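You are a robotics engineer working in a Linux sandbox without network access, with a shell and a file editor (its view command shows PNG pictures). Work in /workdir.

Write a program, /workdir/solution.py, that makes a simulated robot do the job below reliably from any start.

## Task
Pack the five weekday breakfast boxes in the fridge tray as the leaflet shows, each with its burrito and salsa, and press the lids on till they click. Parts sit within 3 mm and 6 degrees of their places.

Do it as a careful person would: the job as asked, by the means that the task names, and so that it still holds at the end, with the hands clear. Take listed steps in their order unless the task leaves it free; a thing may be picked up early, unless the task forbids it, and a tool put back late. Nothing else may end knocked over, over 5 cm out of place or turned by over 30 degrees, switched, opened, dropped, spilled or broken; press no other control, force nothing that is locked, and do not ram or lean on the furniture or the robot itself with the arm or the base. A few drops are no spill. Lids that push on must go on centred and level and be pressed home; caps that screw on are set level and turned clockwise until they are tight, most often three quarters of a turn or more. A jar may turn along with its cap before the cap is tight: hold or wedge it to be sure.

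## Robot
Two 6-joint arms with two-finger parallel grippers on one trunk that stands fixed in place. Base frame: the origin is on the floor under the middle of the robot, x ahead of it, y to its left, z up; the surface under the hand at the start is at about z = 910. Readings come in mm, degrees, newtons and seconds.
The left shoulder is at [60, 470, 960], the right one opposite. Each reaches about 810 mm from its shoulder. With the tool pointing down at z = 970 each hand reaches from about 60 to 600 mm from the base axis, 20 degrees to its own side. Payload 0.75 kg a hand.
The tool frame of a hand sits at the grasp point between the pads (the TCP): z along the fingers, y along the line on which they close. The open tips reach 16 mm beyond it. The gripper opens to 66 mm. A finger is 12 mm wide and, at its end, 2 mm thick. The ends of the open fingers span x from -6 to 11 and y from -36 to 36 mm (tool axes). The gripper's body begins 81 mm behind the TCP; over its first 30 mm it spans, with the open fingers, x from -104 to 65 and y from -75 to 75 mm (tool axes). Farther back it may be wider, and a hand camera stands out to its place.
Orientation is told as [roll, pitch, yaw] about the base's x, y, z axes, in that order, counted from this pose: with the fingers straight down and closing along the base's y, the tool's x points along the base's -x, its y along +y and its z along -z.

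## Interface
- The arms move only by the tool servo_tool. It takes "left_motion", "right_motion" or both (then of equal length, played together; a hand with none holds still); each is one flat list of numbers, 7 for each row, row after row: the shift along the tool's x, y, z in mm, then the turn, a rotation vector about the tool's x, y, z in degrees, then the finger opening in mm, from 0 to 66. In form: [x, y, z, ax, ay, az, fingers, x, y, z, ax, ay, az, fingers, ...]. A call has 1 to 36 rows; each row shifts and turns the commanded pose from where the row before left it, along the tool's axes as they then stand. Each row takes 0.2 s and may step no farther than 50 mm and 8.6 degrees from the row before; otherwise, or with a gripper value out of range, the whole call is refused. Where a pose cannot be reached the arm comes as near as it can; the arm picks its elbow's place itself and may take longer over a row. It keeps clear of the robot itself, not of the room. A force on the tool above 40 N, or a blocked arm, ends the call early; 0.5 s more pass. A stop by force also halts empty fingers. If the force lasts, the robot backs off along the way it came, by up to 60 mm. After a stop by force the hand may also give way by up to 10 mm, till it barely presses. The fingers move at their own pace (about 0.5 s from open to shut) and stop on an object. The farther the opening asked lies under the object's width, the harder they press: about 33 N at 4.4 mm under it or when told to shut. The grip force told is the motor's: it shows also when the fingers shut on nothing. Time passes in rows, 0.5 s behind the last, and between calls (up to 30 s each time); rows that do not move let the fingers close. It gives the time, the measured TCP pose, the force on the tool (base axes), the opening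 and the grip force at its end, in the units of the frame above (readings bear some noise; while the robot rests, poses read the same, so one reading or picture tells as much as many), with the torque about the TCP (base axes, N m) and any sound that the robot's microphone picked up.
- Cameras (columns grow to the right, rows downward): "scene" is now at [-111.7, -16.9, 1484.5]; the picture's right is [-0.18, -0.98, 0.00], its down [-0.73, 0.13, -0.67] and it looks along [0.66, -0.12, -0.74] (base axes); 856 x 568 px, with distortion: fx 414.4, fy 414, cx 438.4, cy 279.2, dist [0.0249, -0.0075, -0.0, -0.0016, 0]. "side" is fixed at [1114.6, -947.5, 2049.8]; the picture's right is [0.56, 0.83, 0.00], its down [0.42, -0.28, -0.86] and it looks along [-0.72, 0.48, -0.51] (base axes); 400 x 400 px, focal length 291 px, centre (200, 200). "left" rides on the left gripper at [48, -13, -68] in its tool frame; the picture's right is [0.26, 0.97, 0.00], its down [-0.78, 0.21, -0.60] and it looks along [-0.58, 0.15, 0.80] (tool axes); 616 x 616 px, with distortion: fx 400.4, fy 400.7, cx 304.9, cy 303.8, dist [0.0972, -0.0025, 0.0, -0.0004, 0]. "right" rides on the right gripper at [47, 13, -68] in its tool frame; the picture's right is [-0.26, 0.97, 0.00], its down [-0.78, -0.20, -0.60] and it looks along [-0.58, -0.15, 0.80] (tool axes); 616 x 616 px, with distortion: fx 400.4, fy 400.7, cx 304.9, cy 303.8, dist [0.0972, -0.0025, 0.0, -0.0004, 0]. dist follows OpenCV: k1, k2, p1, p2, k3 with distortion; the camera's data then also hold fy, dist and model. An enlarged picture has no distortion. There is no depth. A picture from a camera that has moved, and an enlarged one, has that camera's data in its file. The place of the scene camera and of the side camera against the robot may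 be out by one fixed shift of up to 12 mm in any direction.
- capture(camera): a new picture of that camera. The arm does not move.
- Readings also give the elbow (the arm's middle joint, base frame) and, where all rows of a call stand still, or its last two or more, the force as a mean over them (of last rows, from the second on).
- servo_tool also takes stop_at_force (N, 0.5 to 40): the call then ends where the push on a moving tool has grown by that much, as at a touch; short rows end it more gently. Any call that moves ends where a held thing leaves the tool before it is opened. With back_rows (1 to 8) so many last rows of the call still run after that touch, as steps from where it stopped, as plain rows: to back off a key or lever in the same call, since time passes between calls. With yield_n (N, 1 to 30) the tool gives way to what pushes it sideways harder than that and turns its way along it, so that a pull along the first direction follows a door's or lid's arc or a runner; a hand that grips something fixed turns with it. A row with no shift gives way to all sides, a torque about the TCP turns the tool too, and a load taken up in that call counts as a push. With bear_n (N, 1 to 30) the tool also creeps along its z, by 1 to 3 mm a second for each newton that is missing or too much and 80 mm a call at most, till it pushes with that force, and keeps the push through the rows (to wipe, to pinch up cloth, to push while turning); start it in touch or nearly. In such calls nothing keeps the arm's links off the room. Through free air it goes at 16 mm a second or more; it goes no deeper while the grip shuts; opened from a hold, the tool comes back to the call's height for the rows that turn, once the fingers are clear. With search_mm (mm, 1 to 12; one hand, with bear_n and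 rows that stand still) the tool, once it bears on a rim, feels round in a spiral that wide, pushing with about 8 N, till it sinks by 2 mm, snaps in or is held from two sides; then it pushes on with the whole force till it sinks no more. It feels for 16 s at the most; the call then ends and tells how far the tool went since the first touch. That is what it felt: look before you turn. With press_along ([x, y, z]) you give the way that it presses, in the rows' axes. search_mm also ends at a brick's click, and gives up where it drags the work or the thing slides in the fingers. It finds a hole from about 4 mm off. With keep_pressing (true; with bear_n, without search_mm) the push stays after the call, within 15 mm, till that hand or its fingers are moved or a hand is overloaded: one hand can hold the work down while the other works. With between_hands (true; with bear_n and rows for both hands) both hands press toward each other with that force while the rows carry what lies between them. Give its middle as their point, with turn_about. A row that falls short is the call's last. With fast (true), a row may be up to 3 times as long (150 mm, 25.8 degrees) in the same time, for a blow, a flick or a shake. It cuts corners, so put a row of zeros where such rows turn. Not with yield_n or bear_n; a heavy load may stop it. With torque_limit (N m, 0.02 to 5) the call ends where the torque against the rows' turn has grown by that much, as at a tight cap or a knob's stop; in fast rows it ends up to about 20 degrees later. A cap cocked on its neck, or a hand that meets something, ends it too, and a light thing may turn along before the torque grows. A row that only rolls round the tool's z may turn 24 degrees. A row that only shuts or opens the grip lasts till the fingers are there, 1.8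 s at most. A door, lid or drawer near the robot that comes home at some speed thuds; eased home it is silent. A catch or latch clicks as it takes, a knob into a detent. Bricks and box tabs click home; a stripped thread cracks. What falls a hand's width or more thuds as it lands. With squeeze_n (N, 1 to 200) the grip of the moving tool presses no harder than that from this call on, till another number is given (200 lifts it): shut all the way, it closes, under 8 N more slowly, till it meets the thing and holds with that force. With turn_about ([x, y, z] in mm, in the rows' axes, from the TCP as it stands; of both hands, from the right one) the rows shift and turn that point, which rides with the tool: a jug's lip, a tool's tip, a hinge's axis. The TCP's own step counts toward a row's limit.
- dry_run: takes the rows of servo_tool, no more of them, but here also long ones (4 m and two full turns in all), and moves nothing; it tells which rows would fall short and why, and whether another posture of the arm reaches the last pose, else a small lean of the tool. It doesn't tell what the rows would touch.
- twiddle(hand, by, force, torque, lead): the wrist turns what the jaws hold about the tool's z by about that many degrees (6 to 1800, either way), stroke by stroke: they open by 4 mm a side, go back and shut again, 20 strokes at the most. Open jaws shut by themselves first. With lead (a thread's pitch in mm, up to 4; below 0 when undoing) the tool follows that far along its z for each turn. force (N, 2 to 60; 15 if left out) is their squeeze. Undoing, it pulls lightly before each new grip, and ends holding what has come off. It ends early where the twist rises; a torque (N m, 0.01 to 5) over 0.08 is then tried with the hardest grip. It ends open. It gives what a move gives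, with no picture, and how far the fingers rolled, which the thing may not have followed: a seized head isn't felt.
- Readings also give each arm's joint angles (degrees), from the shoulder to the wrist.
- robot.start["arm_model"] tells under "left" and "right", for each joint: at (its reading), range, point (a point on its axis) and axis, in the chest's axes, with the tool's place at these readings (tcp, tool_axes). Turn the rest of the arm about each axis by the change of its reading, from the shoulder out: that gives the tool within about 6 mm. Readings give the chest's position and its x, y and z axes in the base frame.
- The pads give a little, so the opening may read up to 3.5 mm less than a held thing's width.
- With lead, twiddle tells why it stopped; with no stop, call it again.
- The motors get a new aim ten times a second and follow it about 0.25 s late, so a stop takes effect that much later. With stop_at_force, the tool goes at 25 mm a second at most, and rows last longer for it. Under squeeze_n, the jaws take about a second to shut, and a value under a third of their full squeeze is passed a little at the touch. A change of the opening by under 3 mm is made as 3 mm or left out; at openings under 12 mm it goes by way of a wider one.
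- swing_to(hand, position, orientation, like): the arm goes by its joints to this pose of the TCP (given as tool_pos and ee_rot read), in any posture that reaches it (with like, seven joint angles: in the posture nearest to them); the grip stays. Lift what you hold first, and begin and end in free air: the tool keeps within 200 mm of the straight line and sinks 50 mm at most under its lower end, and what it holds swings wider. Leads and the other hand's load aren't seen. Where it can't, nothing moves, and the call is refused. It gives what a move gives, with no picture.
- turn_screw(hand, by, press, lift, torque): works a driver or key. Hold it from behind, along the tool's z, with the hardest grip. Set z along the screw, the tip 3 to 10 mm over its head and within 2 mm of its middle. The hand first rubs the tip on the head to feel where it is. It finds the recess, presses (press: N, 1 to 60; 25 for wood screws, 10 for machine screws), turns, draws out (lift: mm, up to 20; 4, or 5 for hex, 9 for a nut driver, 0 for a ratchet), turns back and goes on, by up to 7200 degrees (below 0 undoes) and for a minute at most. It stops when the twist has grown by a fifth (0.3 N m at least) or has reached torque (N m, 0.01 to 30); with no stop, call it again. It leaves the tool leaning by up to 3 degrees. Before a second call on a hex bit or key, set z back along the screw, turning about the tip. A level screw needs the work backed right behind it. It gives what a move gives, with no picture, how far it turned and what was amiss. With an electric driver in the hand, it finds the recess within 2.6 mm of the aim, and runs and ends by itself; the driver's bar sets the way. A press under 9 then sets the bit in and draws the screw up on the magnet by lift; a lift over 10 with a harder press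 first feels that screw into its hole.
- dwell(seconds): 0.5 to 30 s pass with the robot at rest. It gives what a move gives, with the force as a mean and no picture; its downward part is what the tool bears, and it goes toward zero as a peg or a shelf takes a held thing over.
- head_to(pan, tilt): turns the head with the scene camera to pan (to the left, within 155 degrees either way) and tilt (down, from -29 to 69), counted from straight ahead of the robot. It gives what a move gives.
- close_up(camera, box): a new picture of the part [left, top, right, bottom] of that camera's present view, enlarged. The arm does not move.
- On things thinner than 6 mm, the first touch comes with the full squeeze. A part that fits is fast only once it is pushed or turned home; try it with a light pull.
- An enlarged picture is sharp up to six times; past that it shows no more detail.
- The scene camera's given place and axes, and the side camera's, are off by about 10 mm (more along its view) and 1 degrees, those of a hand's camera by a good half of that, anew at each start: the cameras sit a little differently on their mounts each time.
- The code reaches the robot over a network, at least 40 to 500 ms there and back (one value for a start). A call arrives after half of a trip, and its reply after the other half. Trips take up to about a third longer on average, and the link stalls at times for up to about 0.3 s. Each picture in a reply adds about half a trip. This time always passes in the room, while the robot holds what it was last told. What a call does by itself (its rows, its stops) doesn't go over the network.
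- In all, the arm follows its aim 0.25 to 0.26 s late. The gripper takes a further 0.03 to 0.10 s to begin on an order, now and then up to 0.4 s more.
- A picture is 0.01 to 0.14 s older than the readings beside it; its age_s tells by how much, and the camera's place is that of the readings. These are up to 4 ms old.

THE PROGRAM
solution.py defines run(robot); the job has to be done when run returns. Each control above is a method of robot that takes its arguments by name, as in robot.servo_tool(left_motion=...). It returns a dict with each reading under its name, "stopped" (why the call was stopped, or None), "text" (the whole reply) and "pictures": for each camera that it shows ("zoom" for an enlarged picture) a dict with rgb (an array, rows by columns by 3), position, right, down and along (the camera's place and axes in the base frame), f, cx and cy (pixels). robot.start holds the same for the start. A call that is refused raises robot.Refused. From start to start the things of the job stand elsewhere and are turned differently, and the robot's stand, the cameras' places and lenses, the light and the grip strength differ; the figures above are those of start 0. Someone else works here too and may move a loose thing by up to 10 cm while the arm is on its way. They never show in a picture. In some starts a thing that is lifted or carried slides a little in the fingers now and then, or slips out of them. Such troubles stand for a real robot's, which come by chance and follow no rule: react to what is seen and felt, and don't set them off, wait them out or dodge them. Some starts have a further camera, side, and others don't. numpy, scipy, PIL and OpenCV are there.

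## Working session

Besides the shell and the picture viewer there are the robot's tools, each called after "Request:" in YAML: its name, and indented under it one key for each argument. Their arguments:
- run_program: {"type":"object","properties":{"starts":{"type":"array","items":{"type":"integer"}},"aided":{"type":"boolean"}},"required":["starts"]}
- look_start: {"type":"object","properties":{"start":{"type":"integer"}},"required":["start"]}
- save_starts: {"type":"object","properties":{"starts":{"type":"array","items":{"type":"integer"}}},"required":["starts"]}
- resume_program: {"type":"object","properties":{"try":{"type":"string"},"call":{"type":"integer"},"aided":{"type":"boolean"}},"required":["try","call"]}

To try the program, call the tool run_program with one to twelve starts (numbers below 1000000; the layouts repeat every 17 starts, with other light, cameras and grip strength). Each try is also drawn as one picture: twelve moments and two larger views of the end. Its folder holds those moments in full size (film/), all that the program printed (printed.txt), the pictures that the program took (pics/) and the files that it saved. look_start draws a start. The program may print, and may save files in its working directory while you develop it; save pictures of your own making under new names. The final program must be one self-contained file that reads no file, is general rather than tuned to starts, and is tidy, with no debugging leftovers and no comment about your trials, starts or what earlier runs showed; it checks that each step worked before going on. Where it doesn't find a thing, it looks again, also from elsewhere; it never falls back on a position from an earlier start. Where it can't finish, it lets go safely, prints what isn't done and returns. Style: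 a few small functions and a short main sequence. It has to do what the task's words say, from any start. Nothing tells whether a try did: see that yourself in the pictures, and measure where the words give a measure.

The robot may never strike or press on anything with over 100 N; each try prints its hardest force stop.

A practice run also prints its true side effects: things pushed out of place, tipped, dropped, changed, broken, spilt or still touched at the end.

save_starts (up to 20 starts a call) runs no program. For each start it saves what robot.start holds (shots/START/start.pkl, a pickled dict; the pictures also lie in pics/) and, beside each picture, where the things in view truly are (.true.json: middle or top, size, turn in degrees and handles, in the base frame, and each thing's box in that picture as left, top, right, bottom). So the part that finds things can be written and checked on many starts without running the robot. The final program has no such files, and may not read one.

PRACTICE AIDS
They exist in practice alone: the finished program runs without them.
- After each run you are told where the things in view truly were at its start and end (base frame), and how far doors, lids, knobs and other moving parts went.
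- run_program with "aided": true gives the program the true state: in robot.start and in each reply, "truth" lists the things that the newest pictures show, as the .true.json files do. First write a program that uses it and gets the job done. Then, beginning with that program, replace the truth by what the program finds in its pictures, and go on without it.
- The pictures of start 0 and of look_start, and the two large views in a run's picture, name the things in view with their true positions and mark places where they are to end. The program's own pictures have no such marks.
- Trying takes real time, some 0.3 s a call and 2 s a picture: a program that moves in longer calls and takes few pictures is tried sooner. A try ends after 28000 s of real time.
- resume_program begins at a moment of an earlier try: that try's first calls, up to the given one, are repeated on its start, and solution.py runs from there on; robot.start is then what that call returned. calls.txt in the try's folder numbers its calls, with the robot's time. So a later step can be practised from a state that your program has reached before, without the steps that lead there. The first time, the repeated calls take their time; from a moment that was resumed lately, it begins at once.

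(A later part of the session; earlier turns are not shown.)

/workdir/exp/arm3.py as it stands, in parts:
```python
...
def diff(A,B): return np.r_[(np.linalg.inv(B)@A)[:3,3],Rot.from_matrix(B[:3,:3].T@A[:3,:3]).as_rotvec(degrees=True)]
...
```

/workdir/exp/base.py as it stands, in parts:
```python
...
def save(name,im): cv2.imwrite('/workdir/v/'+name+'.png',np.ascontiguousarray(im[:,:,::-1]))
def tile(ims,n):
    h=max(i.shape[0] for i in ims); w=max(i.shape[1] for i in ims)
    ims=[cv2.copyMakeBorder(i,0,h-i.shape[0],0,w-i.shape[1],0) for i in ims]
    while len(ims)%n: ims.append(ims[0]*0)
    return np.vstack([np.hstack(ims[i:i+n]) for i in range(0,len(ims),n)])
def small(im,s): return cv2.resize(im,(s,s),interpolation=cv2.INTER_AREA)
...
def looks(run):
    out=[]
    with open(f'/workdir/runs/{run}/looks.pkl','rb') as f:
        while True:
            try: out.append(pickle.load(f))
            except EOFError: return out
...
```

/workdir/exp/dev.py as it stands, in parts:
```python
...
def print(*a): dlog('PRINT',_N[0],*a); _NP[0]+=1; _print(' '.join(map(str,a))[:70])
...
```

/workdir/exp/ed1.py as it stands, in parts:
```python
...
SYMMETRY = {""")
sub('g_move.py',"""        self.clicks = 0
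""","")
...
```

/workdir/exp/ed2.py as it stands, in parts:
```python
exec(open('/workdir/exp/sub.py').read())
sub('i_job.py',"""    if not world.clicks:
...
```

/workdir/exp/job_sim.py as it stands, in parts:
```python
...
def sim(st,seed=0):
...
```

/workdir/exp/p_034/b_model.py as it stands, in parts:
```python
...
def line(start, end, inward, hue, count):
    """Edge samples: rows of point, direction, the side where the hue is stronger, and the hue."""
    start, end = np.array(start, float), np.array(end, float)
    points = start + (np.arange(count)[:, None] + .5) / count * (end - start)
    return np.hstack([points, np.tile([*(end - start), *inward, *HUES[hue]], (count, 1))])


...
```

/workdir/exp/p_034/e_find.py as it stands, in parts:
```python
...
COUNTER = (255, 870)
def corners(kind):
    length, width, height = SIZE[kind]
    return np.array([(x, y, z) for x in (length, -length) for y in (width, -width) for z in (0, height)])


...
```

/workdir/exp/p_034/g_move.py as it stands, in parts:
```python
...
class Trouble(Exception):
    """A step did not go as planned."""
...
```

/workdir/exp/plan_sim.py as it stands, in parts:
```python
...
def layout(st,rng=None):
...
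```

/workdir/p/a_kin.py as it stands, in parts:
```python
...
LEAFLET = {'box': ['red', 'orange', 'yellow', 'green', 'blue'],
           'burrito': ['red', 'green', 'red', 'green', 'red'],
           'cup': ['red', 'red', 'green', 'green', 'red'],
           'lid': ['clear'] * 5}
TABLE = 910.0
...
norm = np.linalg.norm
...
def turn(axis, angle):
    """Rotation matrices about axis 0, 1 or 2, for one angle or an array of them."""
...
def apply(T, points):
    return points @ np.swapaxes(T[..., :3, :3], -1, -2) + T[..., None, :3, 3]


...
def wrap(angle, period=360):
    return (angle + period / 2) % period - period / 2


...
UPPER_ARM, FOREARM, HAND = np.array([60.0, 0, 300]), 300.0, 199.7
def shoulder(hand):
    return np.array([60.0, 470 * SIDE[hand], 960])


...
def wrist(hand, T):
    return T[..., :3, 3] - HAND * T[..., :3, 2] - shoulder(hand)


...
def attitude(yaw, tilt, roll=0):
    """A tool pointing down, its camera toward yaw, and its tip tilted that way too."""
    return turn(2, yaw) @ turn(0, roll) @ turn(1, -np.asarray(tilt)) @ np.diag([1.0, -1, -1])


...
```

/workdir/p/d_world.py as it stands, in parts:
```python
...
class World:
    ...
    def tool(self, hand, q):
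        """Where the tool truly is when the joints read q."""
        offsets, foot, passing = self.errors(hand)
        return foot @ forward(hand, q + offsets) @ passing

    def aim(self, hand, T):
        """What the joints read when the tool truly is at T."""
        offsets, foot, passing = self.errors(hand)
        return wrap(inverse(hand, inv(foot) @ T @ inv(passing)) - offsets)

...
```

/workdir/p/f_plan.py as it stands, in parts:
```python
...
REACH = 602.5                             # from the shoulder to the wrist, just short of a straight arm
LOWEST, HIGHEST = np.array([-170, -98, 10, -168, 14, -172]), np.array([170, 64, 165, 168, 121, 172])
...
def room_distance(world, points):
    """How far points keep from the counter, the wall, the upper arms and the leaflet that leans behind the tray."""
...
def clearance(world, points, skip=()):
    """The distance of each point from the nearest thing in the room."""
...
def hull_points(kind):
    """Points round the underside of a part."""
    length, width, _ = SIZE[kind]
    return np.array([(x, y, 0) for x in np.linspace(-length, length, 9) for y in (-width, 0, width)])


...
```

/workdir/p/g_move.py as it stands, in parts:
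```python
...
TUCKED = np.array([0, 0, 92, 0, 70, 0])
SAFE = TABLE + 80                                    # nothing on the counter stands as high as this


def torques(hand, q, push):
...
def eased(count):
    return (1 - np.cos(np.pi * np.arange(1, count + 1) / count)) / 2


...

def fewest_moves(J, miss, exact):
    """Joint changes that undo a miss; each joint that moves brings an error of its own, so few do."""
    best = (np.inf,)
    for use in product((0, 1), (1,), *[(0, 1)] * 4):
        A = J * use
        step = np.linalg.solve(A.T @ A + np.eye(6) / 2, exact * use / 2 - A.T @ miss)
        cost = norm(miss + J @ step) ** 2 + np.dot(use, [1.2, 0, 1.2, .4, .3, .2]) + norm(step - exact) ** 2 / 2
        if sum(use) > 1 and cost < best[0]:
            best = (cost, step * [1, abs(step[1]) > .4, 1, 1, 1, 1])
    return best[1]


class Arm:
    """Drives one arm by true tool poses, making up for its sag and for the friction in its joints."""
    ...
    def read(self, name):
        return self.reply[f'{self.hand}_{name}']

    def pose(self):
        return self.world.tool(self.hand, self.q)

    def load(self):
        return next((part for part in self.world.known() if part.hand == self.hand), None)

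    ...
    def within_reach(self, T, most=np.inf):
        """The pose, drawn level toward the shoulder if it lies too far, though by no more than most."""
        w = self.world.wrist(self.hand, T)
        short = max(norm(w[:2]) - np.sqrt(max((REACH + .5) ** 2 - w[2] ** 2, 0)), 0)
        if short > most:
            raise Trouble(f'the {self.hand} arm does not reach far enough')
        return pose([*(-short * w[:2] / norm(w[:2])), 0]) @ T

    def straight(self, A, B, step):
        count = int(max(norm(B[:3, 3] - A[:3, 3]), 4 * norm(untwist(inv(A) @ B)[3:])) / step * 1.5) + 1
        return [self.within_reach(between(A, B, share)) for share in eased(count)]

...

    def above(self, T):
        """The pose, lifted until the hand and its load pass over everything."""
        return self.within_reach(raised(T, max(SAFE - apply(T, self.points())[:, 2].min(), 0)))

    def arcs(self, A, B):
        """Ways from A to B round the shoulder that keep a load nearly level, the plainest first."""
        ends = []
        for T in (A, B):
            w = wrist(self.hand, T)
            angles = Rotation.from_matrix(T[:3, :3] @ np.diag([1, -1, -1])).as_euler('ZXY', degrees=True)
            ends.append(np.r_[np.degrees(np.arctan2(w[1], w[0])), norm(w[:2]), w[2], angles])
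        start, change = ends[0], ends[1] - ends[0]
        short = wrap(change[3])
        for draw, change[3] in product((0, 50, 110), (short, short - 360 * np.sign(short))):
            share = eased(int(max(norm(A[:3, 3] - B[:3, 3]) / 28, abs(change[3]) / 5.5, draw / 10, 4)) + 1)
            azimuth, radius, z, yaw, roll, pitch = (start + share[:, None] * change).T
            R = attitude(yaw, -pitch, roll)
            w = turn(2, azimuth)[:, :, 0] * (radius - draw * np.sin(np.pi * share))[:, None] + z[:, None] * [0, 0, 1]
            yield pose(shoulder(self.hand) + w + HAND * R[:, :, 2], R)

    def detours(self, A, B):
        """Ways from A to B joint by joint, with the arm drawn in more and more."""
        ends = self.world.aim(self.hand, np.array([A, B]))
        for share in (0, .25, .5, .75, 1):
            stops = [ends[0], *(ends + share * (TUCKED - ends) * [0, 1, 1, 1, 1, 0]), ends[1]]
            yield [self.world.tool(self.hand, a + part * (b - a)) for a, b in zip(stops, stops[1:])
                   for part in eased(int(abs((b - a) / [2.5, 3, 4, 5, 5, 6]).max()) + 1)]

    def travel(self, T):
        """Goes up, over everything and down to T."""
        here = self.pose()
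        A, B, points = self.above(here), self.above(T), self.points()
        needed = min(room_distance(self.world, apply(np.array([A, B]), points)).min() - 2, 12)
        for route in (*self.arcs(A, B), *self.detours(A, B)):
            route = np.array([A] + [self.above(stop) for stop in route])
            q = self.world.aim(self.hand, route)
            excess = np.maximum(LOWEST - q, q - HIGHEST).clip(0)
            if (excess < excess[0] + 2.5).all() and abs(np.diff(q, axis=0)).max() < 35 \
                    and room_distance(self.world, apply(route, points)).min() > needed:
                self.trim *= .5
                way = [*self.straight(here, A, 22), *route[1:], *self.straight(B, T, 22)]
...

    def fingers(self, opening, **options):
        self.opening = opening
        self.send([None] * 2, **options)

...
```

```bash
cd /workdir; cat > exp/forced.py <<'EOF'
import glob,re,sys
for f in sorted(glob.glob(f'runs/{sys.argv[1]}_*/log.txt')):
    L=open(f).read().split('\n'); print(f[5:-8])
    for i,l in enumerate(L):
        if l.startswith('   !') and 'left the tool' in l:
            pk=max(k for k in range(i) if L[k].startswith('PICK')); nxt=[]
            for m in L[i:i+60]:
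                nxt+=re.findall(r'\+(\w+ \w+\([-\d,]+\))',m)
                if m.startswith('SEEK'): nxt.append('seek')
                if m.startswith('   fell') and len(m)>12: nxt.append(re.sub(r"'[\w\- ]+', |\.0",'',m[8:]))
                if m.startswith('PICK'): break
            g=re.search(r'FORCED row (\d+) of (\d+) left the tool (.*)',l)
            print('  ',L[pk].split()[1],L[pk].split()[-1],(g.group(1)+'/'+g.group(2)+' '+re.sub(r'\.\d*','',g.group(3))) if g else 'REAL '+' '.join(L[pk].split()[2:4]),' '.join(nxt[:5]))
EOF
python3 exp/forced.py 037 | cut -c1-200
```

```text
037_start102
   71 L-30/46 25/46 blue box [ 529   84 1052] blue box(557,101,910,0)
   120 R-30/35 19/66 blue box [ 303  -60 1016] seek green burrito(366,76,910,-4) green burrito(366,76,910,-4) seek green burrito(367,76,910,-4)
   604 L-30/28 4/61 green box [ 343  305 1015] green box(356,304,910,-96)
   649 L-30/20 REAL green box green box(352,301,910,-85)
   914 L-30/46 18/47 green box [ 360  229 1073] [([391, 251, 948], 106, 16)] seek red box(457,298,910,-84) green box(398,253,931,-163)
   1382 Lp81/35 6/18 yellow box [ 752  281 1008] yellow box(742,282,910,113)
037_start103
   293 L3/28 12/19 red burrito [576 200 975] seek seek
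   510 R0/41 11/20 green cup [494  28 999] [([495, -15, 961], -47, 44)] seek green cup(492,-5,931,-0)
037_start105
   47 L15/41 7/47 blue box [ 538  287 1020] blue box(550,294,910,-113)
   67 L30/41 9/49 blue box [ 480  331 1016] blue box(507,323,911,-103)
   110 R-45/41 17/55 blue box [ 513  -39 1068] blue box(534,-31,925,138)
   294 L-15/35 27/61 red box [ 349   385 1014] red box(315,360,910,144)
   506 R0/35 19/23 green cup [498 -76 964] green cup(501,-70,910,0)
   525 R0/41 6/20 green cup [518 -74 997] green cup(500,-77,918,0)
   567 R0/35 8/20 green cup [ 460 -207  998] [([355, -196, 930], 151, 83)] seek seek
   813 L-30/35 36/60 clear lid [ 448  264 1018 ] clear lid(373,288,910,86)
   867 R60/46 52/57 clear lid [348 -37 952] clear lid(349,-40,910,94)
   1189 R3/46 4/15 red burrito [ 580  -75 1003] red burrito(576,-79,933,0)
037_start106
   49 L30/46 11/24 blue box [ 518    9 1016 ] [([554, 167, 937], -4, 8)] seek blue box(559,177,910,86)
   160 L45/35 27/46 green box [ 381   22 1015] seek seek
   489 L3/41 10/19 red burrito [ 582   91 1007] [([563, 94, 953], -83, 72)] seek seek
   899 L3/35 REAL red burrito red burrito(641,91,945,-1)
   953 R3/41 9/18 red burrito [ 581  -79 1006] [([564, -78, 953], -88, 71)] red burrito(559,-84,928,0) seek seek
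   1200 R0/35 7/26 green cup [ 450 -228  997] green cup(420,-247,910,-0)
037_start107
   99 L15/35 8/44 green box [ 328   292  1020] green box(341,293,910,-82)
   142 R-30/35 24/61 green box [ 259 -271 1017] seek seek
   383 L-45/35 11/61 orange box [ 511  257 1014 ] seek orange box(597,260,910,-102)
   474 R3/28 5/20 red burrito [ 432 -110  1008 ] red burrito(354,-68,910,20)
   539 L-7/55 12/19 green burrito [577  23 973] green burrito(579,25,918,-2)
   681 R0/28 4/15 red cup [ 482 -276  996] red cup(479,-328,910,0)
   745 L-30/35 37/60 clear lid [ 464  263 1018] seek clear lid(391,303,910,74)
   837 R-30/35 15/27 clear lid [ 559 -131 1017 ] seek seek
   1083 R-30/35 12/53 clear lid [ 604  -428 1041] clear lid(610,-451,909,68)
037_start108
   176 R-30/35 48/61 yellow box [ 559  -89 1017] [([564, -51, 941], 81, 180)] seek seek
   666 L-15/35 49/62 red box [ 558   99 1016 ] red box(562,130,924,9)
   688 L-30/35 5/16 red box [ 559   92 1016] red box(564,126,924,8)
   760 Lp-81/41 27/61 orange box [ 584   53 1022] [([641, 184, 946], 178, 15)] seek orange box(642,188,930,-91)
   802 L-60/35 45/52 orange box [558   1 973] [([593, -58, 941], 89, 180)] orange box(556,8,921,0)
   853 R3/20 4/20 red burrito [ 420  -99  1007] red burrito(369,-38,910,6)
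   1026 R0/41 13/20 red cup [502   6 973] red cup(505,12,918,0)
   1095 R0/28 10/15 red cup [ 502 -252  964] red cup(500,-247,910,0)
   1190 R-45/51 9/46 clear lid [ 613  -361 1035] clear lid(630,-392,910,85)
   1334 R0/28 46/60 red cup [ 495 -240  998 ] [([370, -199, 930], -177, 180)] seek seek
037_start110
   44 L15/41 6/46 blue box [ 550  412 1021] blue box(556,420,910,-99)
   63 L45/41 32/46 blue box [ 517    2 1032] blue box(512,41,925,92)
   265 L0/28 31/62 red box [ 439  443 1015] red box(398,449,910,115)
   374 L3/51 14/21 red burrito [592  33 986] red burrito(592,34,919,2)
   442 L3/28 47/60 red burrito [ 594  217 1007] seek red burrito(571,420,910,5)
   509 L0/41 11/22 red cup [511 186 996 ] [([488, 79, 961], -80, 44)] seek red cup(493,58,951,0)
037_start111
   73 R-30/41 26/55 blue box [ 566 -182  1079] seek blue box(605,-105,911,52)
   343 R3/20 11/21 red burrito [ 596 -256 1007] [([576, -177, 953], -82, 72)] red burrito(573,-181,939,9)
   397 L3/28 9/16 green burrito [351  39  963] green burrito(350,-33,910,-1)
   528 R0/51 9/22 red cup [480  20 997] red cup(439,-62,910,0)
   620 R0/28 6/20 green cup [ 410 -258  999] green cup(341,-318,910,-0)
   660 R0/28 3/16 red cup [ 435 -332   998 ] red cup(431,-347,910,-0)
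   758 R-60/46 26/46 clear lid [ 575  -187 1057 ] seek seek
   985 R-30/35 5/72 clear lid [ 593 -573 1018] clear lid(593,-578,910,24) seek seek
   1191 R-30/35 25/72 clear lid [ 369 -352 1017] clear lid(419,-361,909,113)
   1551 R3/35 8/15 red burrito [ 597 -258  972] red burrito(593,-258,935,-1)
   1579 R3/28 REAL red burrito red burrito(595,-258,935,-1)
   1595 R3/35 REAL red burrito red burrito(594,-258,936,-1)
   1612 R3/41 REAL red burrito red burrito(594,-259,936,-1)
   1630 R3/20 REAL red burrito red burrito(595,-259,936,-0)
   1648 R3/46 REAL red burrito red burrito(592,-260,935,-0)
   1666 R-7/28 REAL red burrito red burrito(594,-260,935,0)
037_start114
   42 L30/41 25/45 blue box [ 500   58 1044] blue box(497,155,911,34)
   397 R0/41 16/23 green cup [503  32 973] green cup(504,38,918,0)
   437 R0/35 36/63 green cup [ 480 -302  996] [([436, -394, 958], 155, 83)] seek seek
   634 R0/35 3/14 red cup [ 483 -175  997] red cup(451,-240,910,-0)
   704 L-30/28 13/61 clear lid [ 283   57 1017] clear lid(322,39,910,69)
   857 R-60/46 27/44 clear lid [ 583  -97 1039] seek clear lid(453,-221,914,125)
   1746 R-30/46 53/60 clear lid [ 557  -54 1002] 
037_start115
   162 Lp-81/35 45/64 orange box [ 577   499 1018] orange box(557,519,910,-3)
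   339 L0/41 6/25 red cup [457 -31 996] red cup(417,-123,910,-0)
   361 L0/46 16/24 red cup [495 232 990 ] [([494, 229, 939], 0, 83)] seek seek
   602 L0/46 12/26 red cup [500 154 999] [([501, 232, 939], 7, 83)] seek red cup(481,4,939,0)
   1644 L0/28 17/24 red cup [498 233 973] [([500, 231, 939], 5, 83), ([487, 186, 960], 41, 47)] seek seek
037_start117
   99 L30/35 9/44 green box [ 301  295 1021] green box(317,298,910,-83)
   119 L45/35 23/44 green box [ 338    47 1017 ] seek seek
   312 Lp81/35 12/23 orange box [ 522  439 1017] orange box(566,391,910,-79)
   411 L-15/35 51/60 red box [ 561   93 1007] red box(561,93,911,1)
   432 L-30/35 8/17 red box [ 560   94  1008] red box(561,94,911,1)
   452 L0/35 12/17 red box [562  95 960 ] red box(562,94,911,1)
   538 L3/28 19/23 green burrito [442 357 954] green burrito(472,341,910,60)
   609 L3/41 REAL red burrito seek seek
   831 R0/35 REAL green cup green cup(407,-272,910,-0)
   868 R0/28 11/17 red cup [ 508  -248  964] red cup(512,-244,910,0)
   888 R0/35 45/64 red cup [ 461 -201  997 ] red cup(433,-176,910,-0)
   909 R0/20 5/19 red cup [ 477  -213  997] seek red burrito(399,-49,912,161) seek
   1195 L-7/41 35/55 red burrito [ 531  219 1003] 
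037_start118
   164 Lp-81/46 5/33 yellow box [ 453  419 1014] seek yellow box(467,470,910,-34)
   324 L-7/55 4/19 green burrito [ 397   54 1006] green burrito(347,10,910,-1)
   364 L3/41 5/18 red burrito [ 468  114 1006] red burrito(386,80,910,10)
   405 R0/51 5/22 red cup [ 422 -139  998 ] red cup(401,-203,910,-0)
   488 R0/28 4/19 green cup [ 349 -243  998] green cup(313,-269,910,-0)
   546 R-30/28 10/30 clear lid [ 486 -182 1015] seek clear lid(518,-306,943,94)
   610 R-30/35 18/26 clear lid [312   2  980] clear lid(293,5,910,91)
   775 R45/51 6/23 clear lid [ 633 -398 1016] clear lid(710,-429,910,115) clear lid(640,-466,909,127)
```

```bash
cd /workdir && grep -n "PICK\|PLACE\|TROUBLE\|settle\|stroke\|SEEK\|   load" runs/037_start102/log.txt | awk -F: '$1>100' | sed -n 1,75p | cut -c1-140; echo ======; grep -n -B9 "TROUBLE.*over its place" runs/037_start108/log.txt | sed -n 1,32p | cut -c1-140
```

```text
125:SEEK 226 blue box [303.  -61.4]
158:SEEK 315 red burrito [356.6   1.9]
177:SEEK 358 red burrito [368.5 -70.3]
210:SEEK 444 red burrito [368.5 -70.3]
243:PICK 534 blue box (367,-12,952,113) R0/35
245:   settle 536 0.7 n 0 d=529
246:   settle 537 0.5 n 0 d=529
247:   stroke 539 0 -0.6 n 2 [ 0.5 -0.  -0.   0.4  0.1  0.2] F [3.4, 3.1, 0.3]
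250:   load 542 0.82/45 held [ 0.4 -0.1 -0.6 -0.1 -1.1 -0.3] op 56.7
251:PLACE 542 blue box [ 560.6 -243.5  916. ] 0
253:   load 545 1.00/41 held [-0.2 -0.   4.8 -0.  -0.3  0.1] op 55.6
254:   settle 546 0.8 n 1 d=468
255:   stroke 547 12 -2.2 n 1 [ 0.1  0.  -0.3  0.1  0.2  0.3] F [0.1, -1.0, -1.6]
257:   load 548 0.95/40 held [ 0.1  0.1  1.   0.3 -0.7 -0.3] op 55.6
258:   settle 548 0.7 n 0 d=470
259:   stroke 549 -0.5 0.5 n 1 [ 0.5 -0.3  0.6  0.5  0.9 -0.6] F [-4.0, -2.7, -1.2]
265:PICK 555 green box (339,304,910,-99) L-15/28
267:   settle 557 0.4 n 0 d=340
268:   settle 558 0.4 n 0 d=340
269:   stroke 559 0 1.0 n 1 [ 0.5  0.7  0.   0.5  0.7 -0. ] F [-1.2, 0.3, -0.3]
273:   load 562 1.00/61 held [ 0.5  0.1  0.3 -0.  -0.   0.3] op 56.7
274:PLACE 562 green box [350.   0. 910.] 0
276:   load 565 0.97/62 held [-0.  -0.   0.1  0.1  0.1 -0. ] op 56.7
277:   settle 568 0.4 n 3 d=527
280:   stroke 570 12 26.8 n 2 [ 3.7 -5.4  2.9  3.8 -2.1 -2.9] F [-4.0, 6.5, 15.8]
281:TROUBLE in place the green box does not get over its place
286:   settle 574 1.1 n 1 d=340
287:   stroke 575 1 0.2 n 1 [-0.8  0.2  0.7 -1.9  0.3 -0.7] F [0.8, -1.2, -0.2]
292:PICK 581 green box (340,306,910,-99) L-15/35
294:   settle 583 0.3 n 0 d=334
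295:   settle 584 0.6 n 0 d=334
296:   stroke 585 0 0.1 n 1 [ 0.3 -0.3  0.   0.3 -0.2 -0.2] F [2.2, 0.4, 0.2]
299:   load 588 1.00/71 held [-0.4 -0.1  0.2 -0.2 -0.   0.1] op 56.7
300:PLACE 588 green box [350.   0. 910.] 0
302:   load 591 1.00/71 held [-0.1  0.1  0.2  0.2  0.1 -0. ] op 56.7
303:   settle 592 0.7 n 1 d=517
306:   stroke 594 12 27.6 n 2 [ 4.2 -7.5  3.7  4.4 -3.  -3.7] F [-3.8, 6.7, 16.6]
307:TROUBLE in place the green box does not get over its place
312:   settle 597 1.7 n 0 d=333
313:   stroke 598 1 -0.9 n 1 [ 1.5 -0.   0.6 -2.1  0.5 -0.6] F [0.7, 0.0, 0.6]
318:PICK 604 green box (339,308,910,-98) L-30/28
320:   settle 606 1.4 n 0 d=338
321:   settle 608 1.0 n 1 d=338
322:   stroke 609 0 0.4 n 1 [ 1.2 -1.   0.   1.2 -1.2 -0.4] F [1.8, 0.2, 0.4]
326:   load 612 1.00/65 held [ 0.1 -0.3  0.1  0.1  0.2 -0.4] op 56.3
327:PLACE 612 green box [350.   0. 910.] 0
331:TROUBLE in place forced drop
339:PICK 623 green box (356,304,910,-96) L-15/20
341:   settle 625 1.0 n 0 d=356
342:   settle 626 0.7 n 0 d=356
343:   stroke 627 0 1.2 n 1 [-1.7  0.1  0.  -1.7  0.1  0.1] F [-2.1, 1.3, -0.3]
347:   load 630 1.00/61 held [ 0.5  0.1  0.6  0.1  0.  -0. ] op 56.3
348:PLACE 630 green box [350.   0. 910.] 0
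350:   load 633 1.00/61 held [-0.4 -0.   1.5  0.   1.  -0. ] op 56.3
351:   settle 635 0.7 n 2 d=537
354:   stroke 637 12 26.3 n 2 [ 3.5 -5.4  2.2  3.6 -3.6 -2.2] F [-4.2, 7.8, 15.8]
355:TROUBLE in place the green box does not get over its place
360:   settle 642 1.8 n 2 d=356
361:   stroke 643 1 1.1 n 1 [-0.8  0.2  0.2 -1.8  0.3 -0.2] F [-2.2, 0.0, -0.5]
366:PICK 649 green box (353,306,910,-94) L-30/20
368:   settle 651 1.2 n 0 d=349
369:   settle 653 0.3 n 1 d=349
370:   stroke 654 0 1.1 n 1 [-0.2 -0.4  0.  -0.2 -0.3 -0.2] F [-3.2, 0.7, -1.6]
373:   load 657 1.00/55 held [-0.1 -0.2  0.2 -0.3  0.1  0.2] op 56.7
374:PLACE 657 green box [350.   0. 910.] 0
376:   load 660 1.00/55 held [-1.   0.3  0.8  0.5  2.   0. ] op 56.0
377:   settle 661 0.6 n 1 d=531
379:   stroke 663 12 26.1 n 2 [ 3.5 -5.6  2.5  3.6 -2.9 -2.5] F [-2.4, 3.2, 19.0]
380:TROUBLE in place the green box does not get over its place
387:TROUBLE in recover stopped in row 32 (left hand): the held thing left the tool; the commanded pose is now the measured one
395:PICK 675 green box (352,301,910,-85) L-30/35
397:   settle 678 0.7 n 1 d=312
398:   settle 681 0.3 n 2 d=312
399:   stroke 682 0 -0.0 n 1 [-0.3 -0.6 -0.  -0.4 -0.4 -0.5] F [-1.0, 0.1, 0.4]
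402:   load 685 1.00/65 held [ 0.1 -0.3  0.1 -0.4 -0.1  0.1] op 56.7
======
239-   ~ 393 box[780, 393, 926][-2, 1, 0]
240-   fingers 393 0 -> 1.8 33.1 1.2s
241-  look 395 l t=919 
242-   load 395 0.97/38 held [ 1.7  1.   0.4  1.8 -1.5 -0.6] op 1.8
243-PLACE 395 orange box [557.8   5.1 915.7] 0
244-  look 399 l t=938 gtra:0.92/74
245-   load 399 0.64/36 held [-0. -0.  0. -0. -0.  0.] op 1.8
246-   settle 402 0.3 n 3 d=562
247-   stroke 405 12 24.4 n 3 [ 5.3  2.5 -3.5  5.5 -2.8  3.5] F [-6.0, 4.7, 9.9]
248:TROUBLE in place the orange box does not get over its place
--
265-   ~ 422 box[779, 391, 926][1, -1, 0]
266-   fingers 422 0 -> 2.0 33.2 1.2s
267-  look 424 l t=1000 
268-   load 424 1.00/29 held [-2.  -2.  -1.9 -0.8  1.  -0.6] op 1.8
269-PLACE 424 orange box [557.8   5.1 915.7] 0
270-  look 428 l t=1018 gtra:1.00/87 gbur:1.00/30 rbur:0.98/46
271-   load 428 0.93/29 held [ 1.7 -7.  -0.4 -6.  -2.4 -2.6] op 1.8
272-   settle 432 0.8 n 4 d=520
273-   stroke 435 12 17.4 n 3 [ 8.2  6.4 -1.3  8.3  1.3  1.3] F [2.4, 0.3, 7.8]
274:TROUBLE in place the orange box does not get over its place
--
293-  look 460 l t=1088 
294-   load 460 1.00/36 held [ 0.7  0.   1.5  0.5 -2.2 -0.7] op 1.8
295-PLACE 460 orange box [557.8   5.1 915.7] 0
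296-   ~ 463 box[566, -50, 942][0, 1, 1]
297-   ~ 464 box[566, -51, 941][0, -1, -1]
298-  look 464 l t=1108 gtra:0.90/72
299-   load 464 0.81/37 held [ 2.4 -6.   6.1  3.9 -3.3 -3.4] op 1.8
300-   settle 467 0.6 n 3 d=552
301-   stroke 470 12 25.1 n 3 [ 8.8  5.3 -2.3  8.9  1.3  2.3] F [-0.8, 4.9, 12.0]
302:TROUBLE in place the orange box does not get over its place
```

```bash
cd /workdir && cat exp/pics.py exp/base.py; ls runs/037_start103 runs/037_start103/film | head -30
```

```text
exec(open('/workdir/exp/base.py').read())
run=sys.argv[1]; ns=list(map(int,sys.argv[2:])); ims=[]
for d in looks(run):
    if d['n'] in ns:
        im=cv2.imdecode(d['pic']['rgb'],1); cv2.putText(im,str(d['n']),(5,25),0,.8,(255,255,0),2); ims.append(small(im,480))
        print(d['n'],[(t['name'][-3:],t['centre'],t['tilt']) for t in d['truth'] if t['tilt'] not in (0,90)])
save('a',tile(ims,3))
import glob,pickle,time,sys,json
for f in sorted(glob.glob('/workdir/p/[a-y]_*.py')): exec(compile(open(f).read(),f,'exec'))
np.set_printoptions(precision=2,suppress=True,linewidth=200)
def save(name,im): cv2.imwrite('/workdir/v/'+name+'.png',np.ascontiguousarray(im[:,:,::-1]))
def tile(ims,n):
    h=max(i.shape[0] for i in ims); w=max(i.shape[1] for i in ims)
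    ims=[cv2.copyMakeBorder(i,0,h-i.shape[0],0,w-i.shape[1],0) for i in ims]
    while len(ims)%n: ims.append(ims[0]*0)
    return np.vstack([np.hstack(ims[i:i+n]) for i in range(0,len(ims),n)])
def small(im,s): return cv2.resize(im,(s,s),interpolation=cv2.INTER_AREA)
def dots(im,uv,col,r=1.3):
    for u in uv:
        if abs(u).max()<2000: cv2.circle(im,(int(round(u[0]*8)),int(round(u[1]*8))),int(r*8),col,-1,cv2.LINE_AA,3)
def drawfit(im,view,fit,r=1.3):
    if not hasattr(fit,'good'): return
    uv=view.project(apply(fit.T,fit.edges[:,:3])); dots(im,uv[fit.good],(0,255,255),r); dots(im,uv[~fit.good],(255,0,255),r)
def views007(st):
    L=pickle.load(open(f'/workdir/runs/007_start{st}/log.pkl','rb'))
    return [View(d['pic'],d['r'],d['hand']) for d in L],L

def looks(run):
    out=[]
    with open(f'/workdir/runs/{run}/looks.pkl','rb') as f:
        while True:
            try: out.append(pickle.load(f))
            except EOFError: return out
def restore(s):
    W=World(); W.x=s['x'].copy(); W.P=s['P'].astype(float); W.last_q=dict(s['last_q']); W.leaflet=s['leaflet']
    for p,(b,h,d,*_) in zip(W.parts,s["parts"]): p.base,p.hand,p.day=b,h,d
    return W
def mkview(d):
    pic=dict(d['pic']); pic['rgb']=cv2.imdecode(pic['rgb'],1); return View(pic,d['reply'],d['hand'])
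def replay(run,ns,parts=None,n=3,name='a',size=616):
    L=[d for d in looks(run) if d['n'] in ns]; ims=[]
    for d in L:
        W=restore(d['world']); v=mkview(d); im=cv2.imdecode(d['pic']['rgb'],1); W.arrive(v); v.hide_fingers(W.relative(v,None))
        for p in W.known():
            if p.hand not in (None,v.hand) or (parts and p.kind not in parts): continue
            uv=v.project(apply(W.relative(v,p),corners(p.kind)))
            if (uv.max(0)<0).any() or (uv.min(0)>616).any(): continue
            try: f=W.fit(v,p)
            except Exception as e: print(d['n'],p,'ERR'); continue
            drawfit(im,v,f,2)
            if f.seen>=10: print(d['n'],p,p.hand,'%.2f/%d'%(f.match,f.seen),untwist(inv(W.relative(v,p))@f.T))
        cv2.putText(im,str(d['n']),(5,25),0,.8,(255,255,0),2); ims.append(small(im,size))
    save(name,tile(ims,n))
def timeline(run,f=lambda t:True):
    last={}
    for d in looks(run):
        out=[]
        for t in d['truth'] or []:
            c=np.array(t['centre']); k=t['name'].split()[-1][:3]
            if not f(t): continue
            near=[(norm(c-v),kk) for kk,v in last.items() if kk[0]==k]
            dist,key=min(near) if near else (1e9,None)
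            if dist>20: last[(k,len(last))]=c
            elif dist>0: out.append(f'{k}{c.astype(int).tolist()}{(c-last[key]).astype(int).tolist()}'); last[key]=c
        if out: print(d['n'],*out)
runs/037_start103:
calls.txt
end.pkl
film
film.png
log.txt
looks.pkl
moves.pkl
pics
printed.txt
snaps.pkl
solution.py

runs/037_start103/film:
00_0s.png
01_69s.png
02_154s.png
03_271s.png
04_423s.png
05_654s.png
06_984s.png
07_1199s.png
08_1486s.png
09_1831s.png
10_2510s.png
11_2707s.png
```

```bash
cd /workdir && cat > exp/after.py <<'EOF'
# first looks after given calls: RUN:n[:k]
exec(open('/workdir/exp/base.py').read())
ims=[]
for a in sys.argv[1:]:
    r,n,k=(a.split(':')+['0'])[:3]; L=looks('037_start'+r); log=open(f'/workdir/runs/037_start{r}/log.txt').read().split('\n')
    i=next(i for i,l in enumerate(log) if l.startswith('PICK '+n+' ')); i=next(j for j in range(i,len(log)) if log[j].startswith('RECOVER'))
    ns=[int(l.split()[1]) for l in log[i:] if l.startswith('  look')]
    d=next(d for d in L if d['n']==ns[int(k)]); im=cv2.imdecode(d['pic']['rgb'],1); cv2.putText(im,f"{r}:{d['n']}",(5,25),0,.8,(255,255,0),2); ims.append(small(im,480))
save('a',tile(ims,3))
EOF
python3 exp/after.py 103:510:1 105:567:1 108:1334:0 114:437:0 115:361:1 115:1644:1 107:837:1 111:758:1 114:1746:0
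```

```text
(no output)
```

View /workdir/v/a.png

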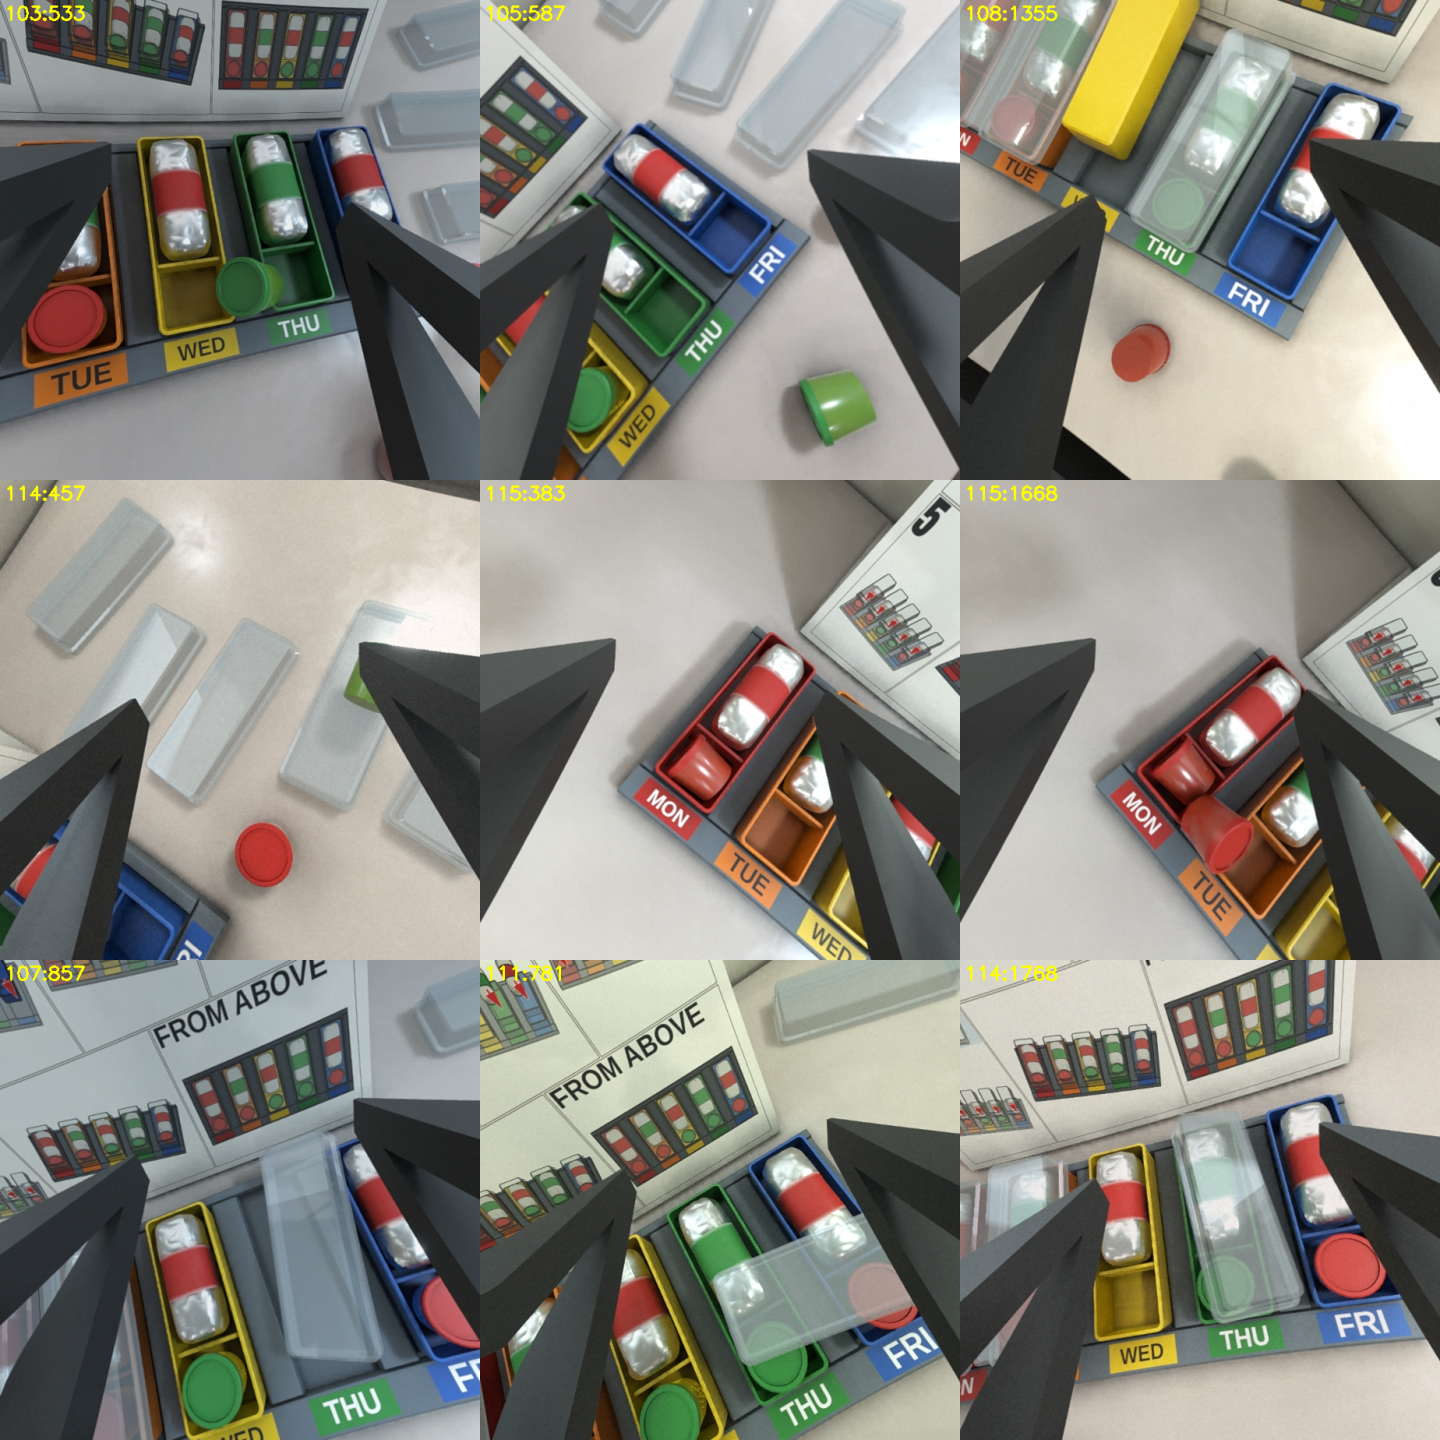

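```bash
cd /workdir && cat > exp/sub.py <<'EOF'
def sub(f,a,b):
    f='/workdir/p/'+f; s=open(f).read(); assert s.count(a)==1,(f,a,s.count(a)); open(f,'w').write(s.replace(a,b))
def cut(f,a,b,new):
    f='/workdir/p/'+f; s=open(f).read(); assert s.count(a)==1,(f,a,s.count(a)); i=s.index(a); j=s.index(b,i); open(f,'w').write(s[:i]+new+s[j:])
EOF
mkdir -p exp/p_037 && cp p/*.py exp/p_037/ && python3 - <<'EOF'
exec(open('exp/sub.py').read())
sub('g_move.py','''def fewest_moves(''','''def glide(stops, paces):
    """Rows that ease from stop to stop, with no number changing by more than its pace on average."""
    return np.vstack([a + eased(int(abs((b - a) / paces).max()) + 1)[:, None] * (b - a) for a, b in zip(stops, stops[1:])])


def swivels(A, B):
    """The tool's yaw, roll and pitch at A, and their changes on the short and the long way round to B."""
    start, end = [Rotation.from_matrix(T[:3, :3] @ np.diag([1, -1, -1])).as_euler('ZXY', degrees=True) for T in (A, B)]
    short = wrap(end - start)
    return start, (short, short - [360 * np.sign(short[0]), 0, 0])


def hazard(world, kind, way):
    """How much harm a fall could do along a load's way: it may land on other things or go over the counter's edge."""
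    footprints = apply(way, hull_points(kind)) * [1, 1, 0] + [0, 0, TABLE + 27]
    over = clearance(world, footprints).min(1) < 10
    brink = 1 / (1 + np.exp((way[:, 0, 3] - COUNTER[0] - 45) / 20))
    return (.06 + .4 * over + brink + .005 * (way[:, 2, 3] - way[:, 2, 3].min()) + 2 * (1 - way[:, 2, 2])).sum()


def fewest_moves(''')
cut('g_move.py','''        w = self.world.wrist(self.hand, T)
        short = max(''','''    def straight(''','''        w = self.world.wrist(self.hand, T)
        radius = norm(w[..., :2], axis=-1, keepdims=True)
        short = (radius - np.sqrt(((REACH + .5) ** 2 - w[..., 2:] ** 2).clip(0))).clip(0)
        if short.max() > most:
            raise Trouble(f'the {self.hand} arm does not reach far enough')
        return pose(-short / radius * w * [1, 1, 0]) @ T

''')
cut('g_move.py','''    def above(self, T):''','''    def fingers(''','''    def above(self, T):
        """The pose or poses, lifted until the hand and its load pass over everything."""
        lowest = apply(T, self.points())[..., 2].min(-1, keepdims=True)
        return self.within_reach(pose((SAFE - lowest).clip(0) * [0, 0, 1]) @ T)

    def arcs(self, A, B):
        """Ways from A to B that swing the wrist round the shoulder, the plainest first."""
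        a, b = [np.r_[np.degrees(np.arctan2(y, x)), np.hypot(x, y), z] for x, y, z in wrist(self.hand, np.array([A, B]))]
        start, changes = swivels(A, B)
        for draw, change in product((0, 50, 110), changes):
            length = norm(A[:3, 3] - B[:3, 3]) / (CARRY if self.load() else 28)
            share = eased(int(max(length, abs(change).max() / 5.5, draw / 10, 4)) + 1)
            azimuth, radius, z, yaw, roll, pitch = (np.r_[a, start] + share[:, None] * np.r_[b - a, change]).T
            R = attitude(yaw, -pitch, roll)
            w = turn(2, azimuth)[:, :, 0] * (radius - draw * np.sin(np.pi * share))[:, None] + z[:, None] * [0, 0, 1]
            yield pose(shoulder(self.hand) + w + HAND * R[:, :, 2], R)

    def doglegs(self, A, B):
        """Ways that take the load straight to some point and straight on, turning it before or after."""
        centre = self.world.pose(self.load())[:3, 3]
        a, b = apply(np.array([A, B]), centre[None])[:, 0]
        start, changes = swivels(A, B)
        bends = [(x, y, b[2]) for x in (360, 405, 470, 540) for y in (a[1], (a[1] + b[1]) / 2, b[1])]
        for bend, change, early in product([b] + bends, changes, (1, .5, 0)):
            way = glide([np.r_[a, start], np.r_[bend, start + early * change], np.r_[b, start + change]],
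                        [CARRY] * 3 + [5.5] * 3)
            R = attitude(way[:, 3], -way[:, 5], way[:, 4])
            yield pose(way[:, :3] - R @ centre, R)

    def detours(self, A, B):
        """Ways from A to B joint by joint, with the arm drawn in more and more."""
        ends = self.world.aim(self.hand, np.array([A, B]))
        for share in (0, .25, .5, .75, 1):
            stops = [ends[0], *(ends + share * (TUCKED - ends) * [0, 1, 1, 1, 1, 0]), ends[1]]
            yield np.array([self.world.tool(self.hand, q) for q in glide(stops, [2.5, 3, 4, 5, 5, 6])])

    def routes(self, A, B):
        """The ways from A to B that the joints allow; with a load, the least hazardous first."""
        part, routes = self.load(), []
        for route in (*self.arcs(A, B), *(self.doglegs(A, B) if part else ()), *self.detours(A, B)):
            route = np.array([A, *self.above(route)])
            q = self.world.aim(self.hand, route)
            excess = np.maximum(LOWEST - q, q - HIGHEST).clip(0)
            if (excess < excess[0] + 2.5).all() and abs(np.diff(q, axis=0)).max() < 35:
                routes.append(route)
        if part:
            routes.sort(key=lambda route: hazard(self.world, part.kind, route @ self.world.pose(part)))
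        return routes

    def travel(self, T):
        """Goes up, over everything and down to T."""
        here = self.pose()
        A, B, points = self.above(here), self.above(T), self.points()
        needed = min(room_distance(self.world, apply(np.array([A, B]), points)).min() - 2, 12)
        for route in self.routes(A, B):
            if room_distance(self.world, apply(route, points)).min() > needed:
                self.trim *= .5
                way = [*self.straight(here, A, 22), *route[1:], *self.straight(B, T, 22)]
                return self.follow(self.world.aim(self.hand, np.array(way)))
        raise Trouble(f'the {self.hand} arm has no clear way')

''')
sub('g_move.py','''SAFE = TABLE + 80                                    # nothing on the counter stands as high as this
''','''SAFE = TABLE + 80                                    # nothing on the counter stands as high as this
CARRY = 15                                           # how far a load moves in a row, on average
''')
EOF
cat > exp/route_stat.py <<'EOF'
# hazard statistics of the loaded travels on the stand-in
import sys,os
args=sys.argv[2:]; sys.argv=sys.argv[:2]
exec(open('/workdir/exp/job_sim.py').read())
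if os.environ.get('OLD'):
    Arm.doglegs=lambda s,A,B:(); _h=hazard; hazard=lambda *a:0; CARRY=28
else: _h=hazard
ST=[]; _f=Arm.follow; PATHS=[]
def follow(s,path,*a,**k):
    p=s.load()
    if p and len(path)>8 and not a:
        T=np.array([s.world.tool(s.hand,q) for q in path]); way=T@s.world.pose(p)
        if norm(way[0,:2,3]-way[-1,:2,3])>30 or len(path)>20:
            fp=apply(way,hull_points(p.kind))*[1,1,0]+[0,0,TABLE+27]; over=clearance(s.world,fp).min(1)<10
            ST.append((p.kind,len(path),over.mean(),way[:,0,3].min(),way[:,2,3].max(),np.degrees(np.arccos(way[:,2,2].min())),abs(np.diff(path,axis=0)).max(),norm(np.diff(way[:,:3,3],axis=0),axis=1).max(),path[:,4].min(),norm(wrist(s.hand,T)[:,:2],axis=1).min()))
            PATHS.append((p.kind,way[:,:2,3]))
    return _f(s,path,*a,**k)
Arm.follow=follow
ims=[]
for st in map(int,args):
    t=time.time(); PATHS.clear(); out,T,worst=sim(st,int(sys.argv[1])); print(st,[o for o in out if o[0] in '[NC'],'T=%.0f'%T,'clear %.0f'%worst[0],'cpu %.0f'%(time.time()-t),flush=True)
    im=np.full((350,600,3),255,np.uint8); uv=lambda p:np.c_[(600-p[:,1])/2,(880-p[:,0])/2].astype(np.int32)
    W=layout(st); cv2.polylines(im,[uv(apply(W.tray.base,corners('tray')[[0,2,6,4]]))],True,(0,0,0),1); cv2.line(im,(0,312),(600,312),(0,0,0),2)
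    for k,w in PATHS: cv2.polylines(im,[uv(w)],False,dict(box=(255,0,0),burrito=(0,160,0),cup=(0,0,255),lid=(200,120,200))[k],1)
    ims.append(im)
save('a',tile(ims,2))
for k in LEAFLET:
    A=np.array([s[1:] for s in ST if s[0]==k]); print(k,len(A),'rows %.0f over %.2f'%(A[:,0].mean(),A[:,1].mean()),'xmin',np.sort(A[:,2])[:4].round(),'zmax',np.sort(A[:,3])[-3:].round(),'tilt',np.sort(A[:,4])[-3:].round(),'dq',np.sort(A[:,5])[-3:].round(),'step %.0f'%A[:,6].max(),'q5 %.0f'%A[:,7].min(),'r %.0f'%A[:,8].min())
EOF
(OLD=1 python3 exp/route_stat.py 0 0 1 5 8 > /tmp/o1 2>&1; cp v/a.png v/b.png) & sleep 5; python3 exp/route_stat.py 0 0 1 5 8 > /tmp/o2 2>&1; wait; cat /tmp/o1 /tmp/o2
```

```text
0 [] T=1122 clear 3 cpu 20
1 [] T=1096 clear 4 cpu 19
5 [] T=1097 clear 4 cpu 19
8 ['CLOSE2[21/25 [-9, 3, 61] at [533, 130, 963]]'] T=1310 clear 2 cpu 20
box 29 rows 49 over 0.39 xmin [209. 217. 218. 218.] zmax [1054. 1080. 1127.] tilt [55. 72. 79.] dq [10. 11. 11.] step 45 q5 19 r 170
burrito 21 rows 20 over 0.57 xmin [245. 289. 339. 343.] zmax [1008. 1008. 1009.] tilt [7. 8. 8.] dq [11. 12. 12.] step 44 q5 44 r 259
cup 20 rows 28 over 0.53 xmin [153. 184. 223. 269.] zmax [1000. 1000. 1020.] tilt [10. 12. 88.] dq [12. 12. 12.] step 44 q5 26 r 234
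lid 26 rows 41 over 0.35 xmin [160. 161. 162. 190.] zmax [1055. 1076. 1082.] tilt [31. 55. 65.] dq [11. 11. 12.] step 53 q5 26 r 256
0 [] T=1145 clear 3 cpu 20
1 [] T=1113 clear 4 cpu 18
5 [] T=1123 clear 4 cpu 16
8 ['CLOSE2[25/29 [-9, 3, 61] at [533, 130, 963]]'] T=1345 clear 2 cpu 15
box 29 rows 50 over 0.25 xmin [248. 275. 284. 292.] zmax [1079. 1080. 1111.] tilt [71. 72. 74.] dq [11. 11. 11.] step 36 q5 19 r 170
burrito 21 rows 27 over 0.52 xmin [339. 343. 353. 353.] zmax [1009. 1013. 1014.] tilt [7. 8. 8.] dq [10. 10. 11.] step 39 q5 44 r 251
cup 20 rows 33 over 0.39 xmin [153. 184. 269. 280.] zmax [1000. 1015. 1021.] tilt [12. 48. 77.] dq [11. 11. 13.] step 33 q5 26 r 234
lid 26 rows 45 over 0.33 xmin [160. 161. 162. 190.] zmax [1036. 1076. 1082.] tilt [10. 55. 65.] dq [11. 13. 13.] step 72 q5 26 r 239
```

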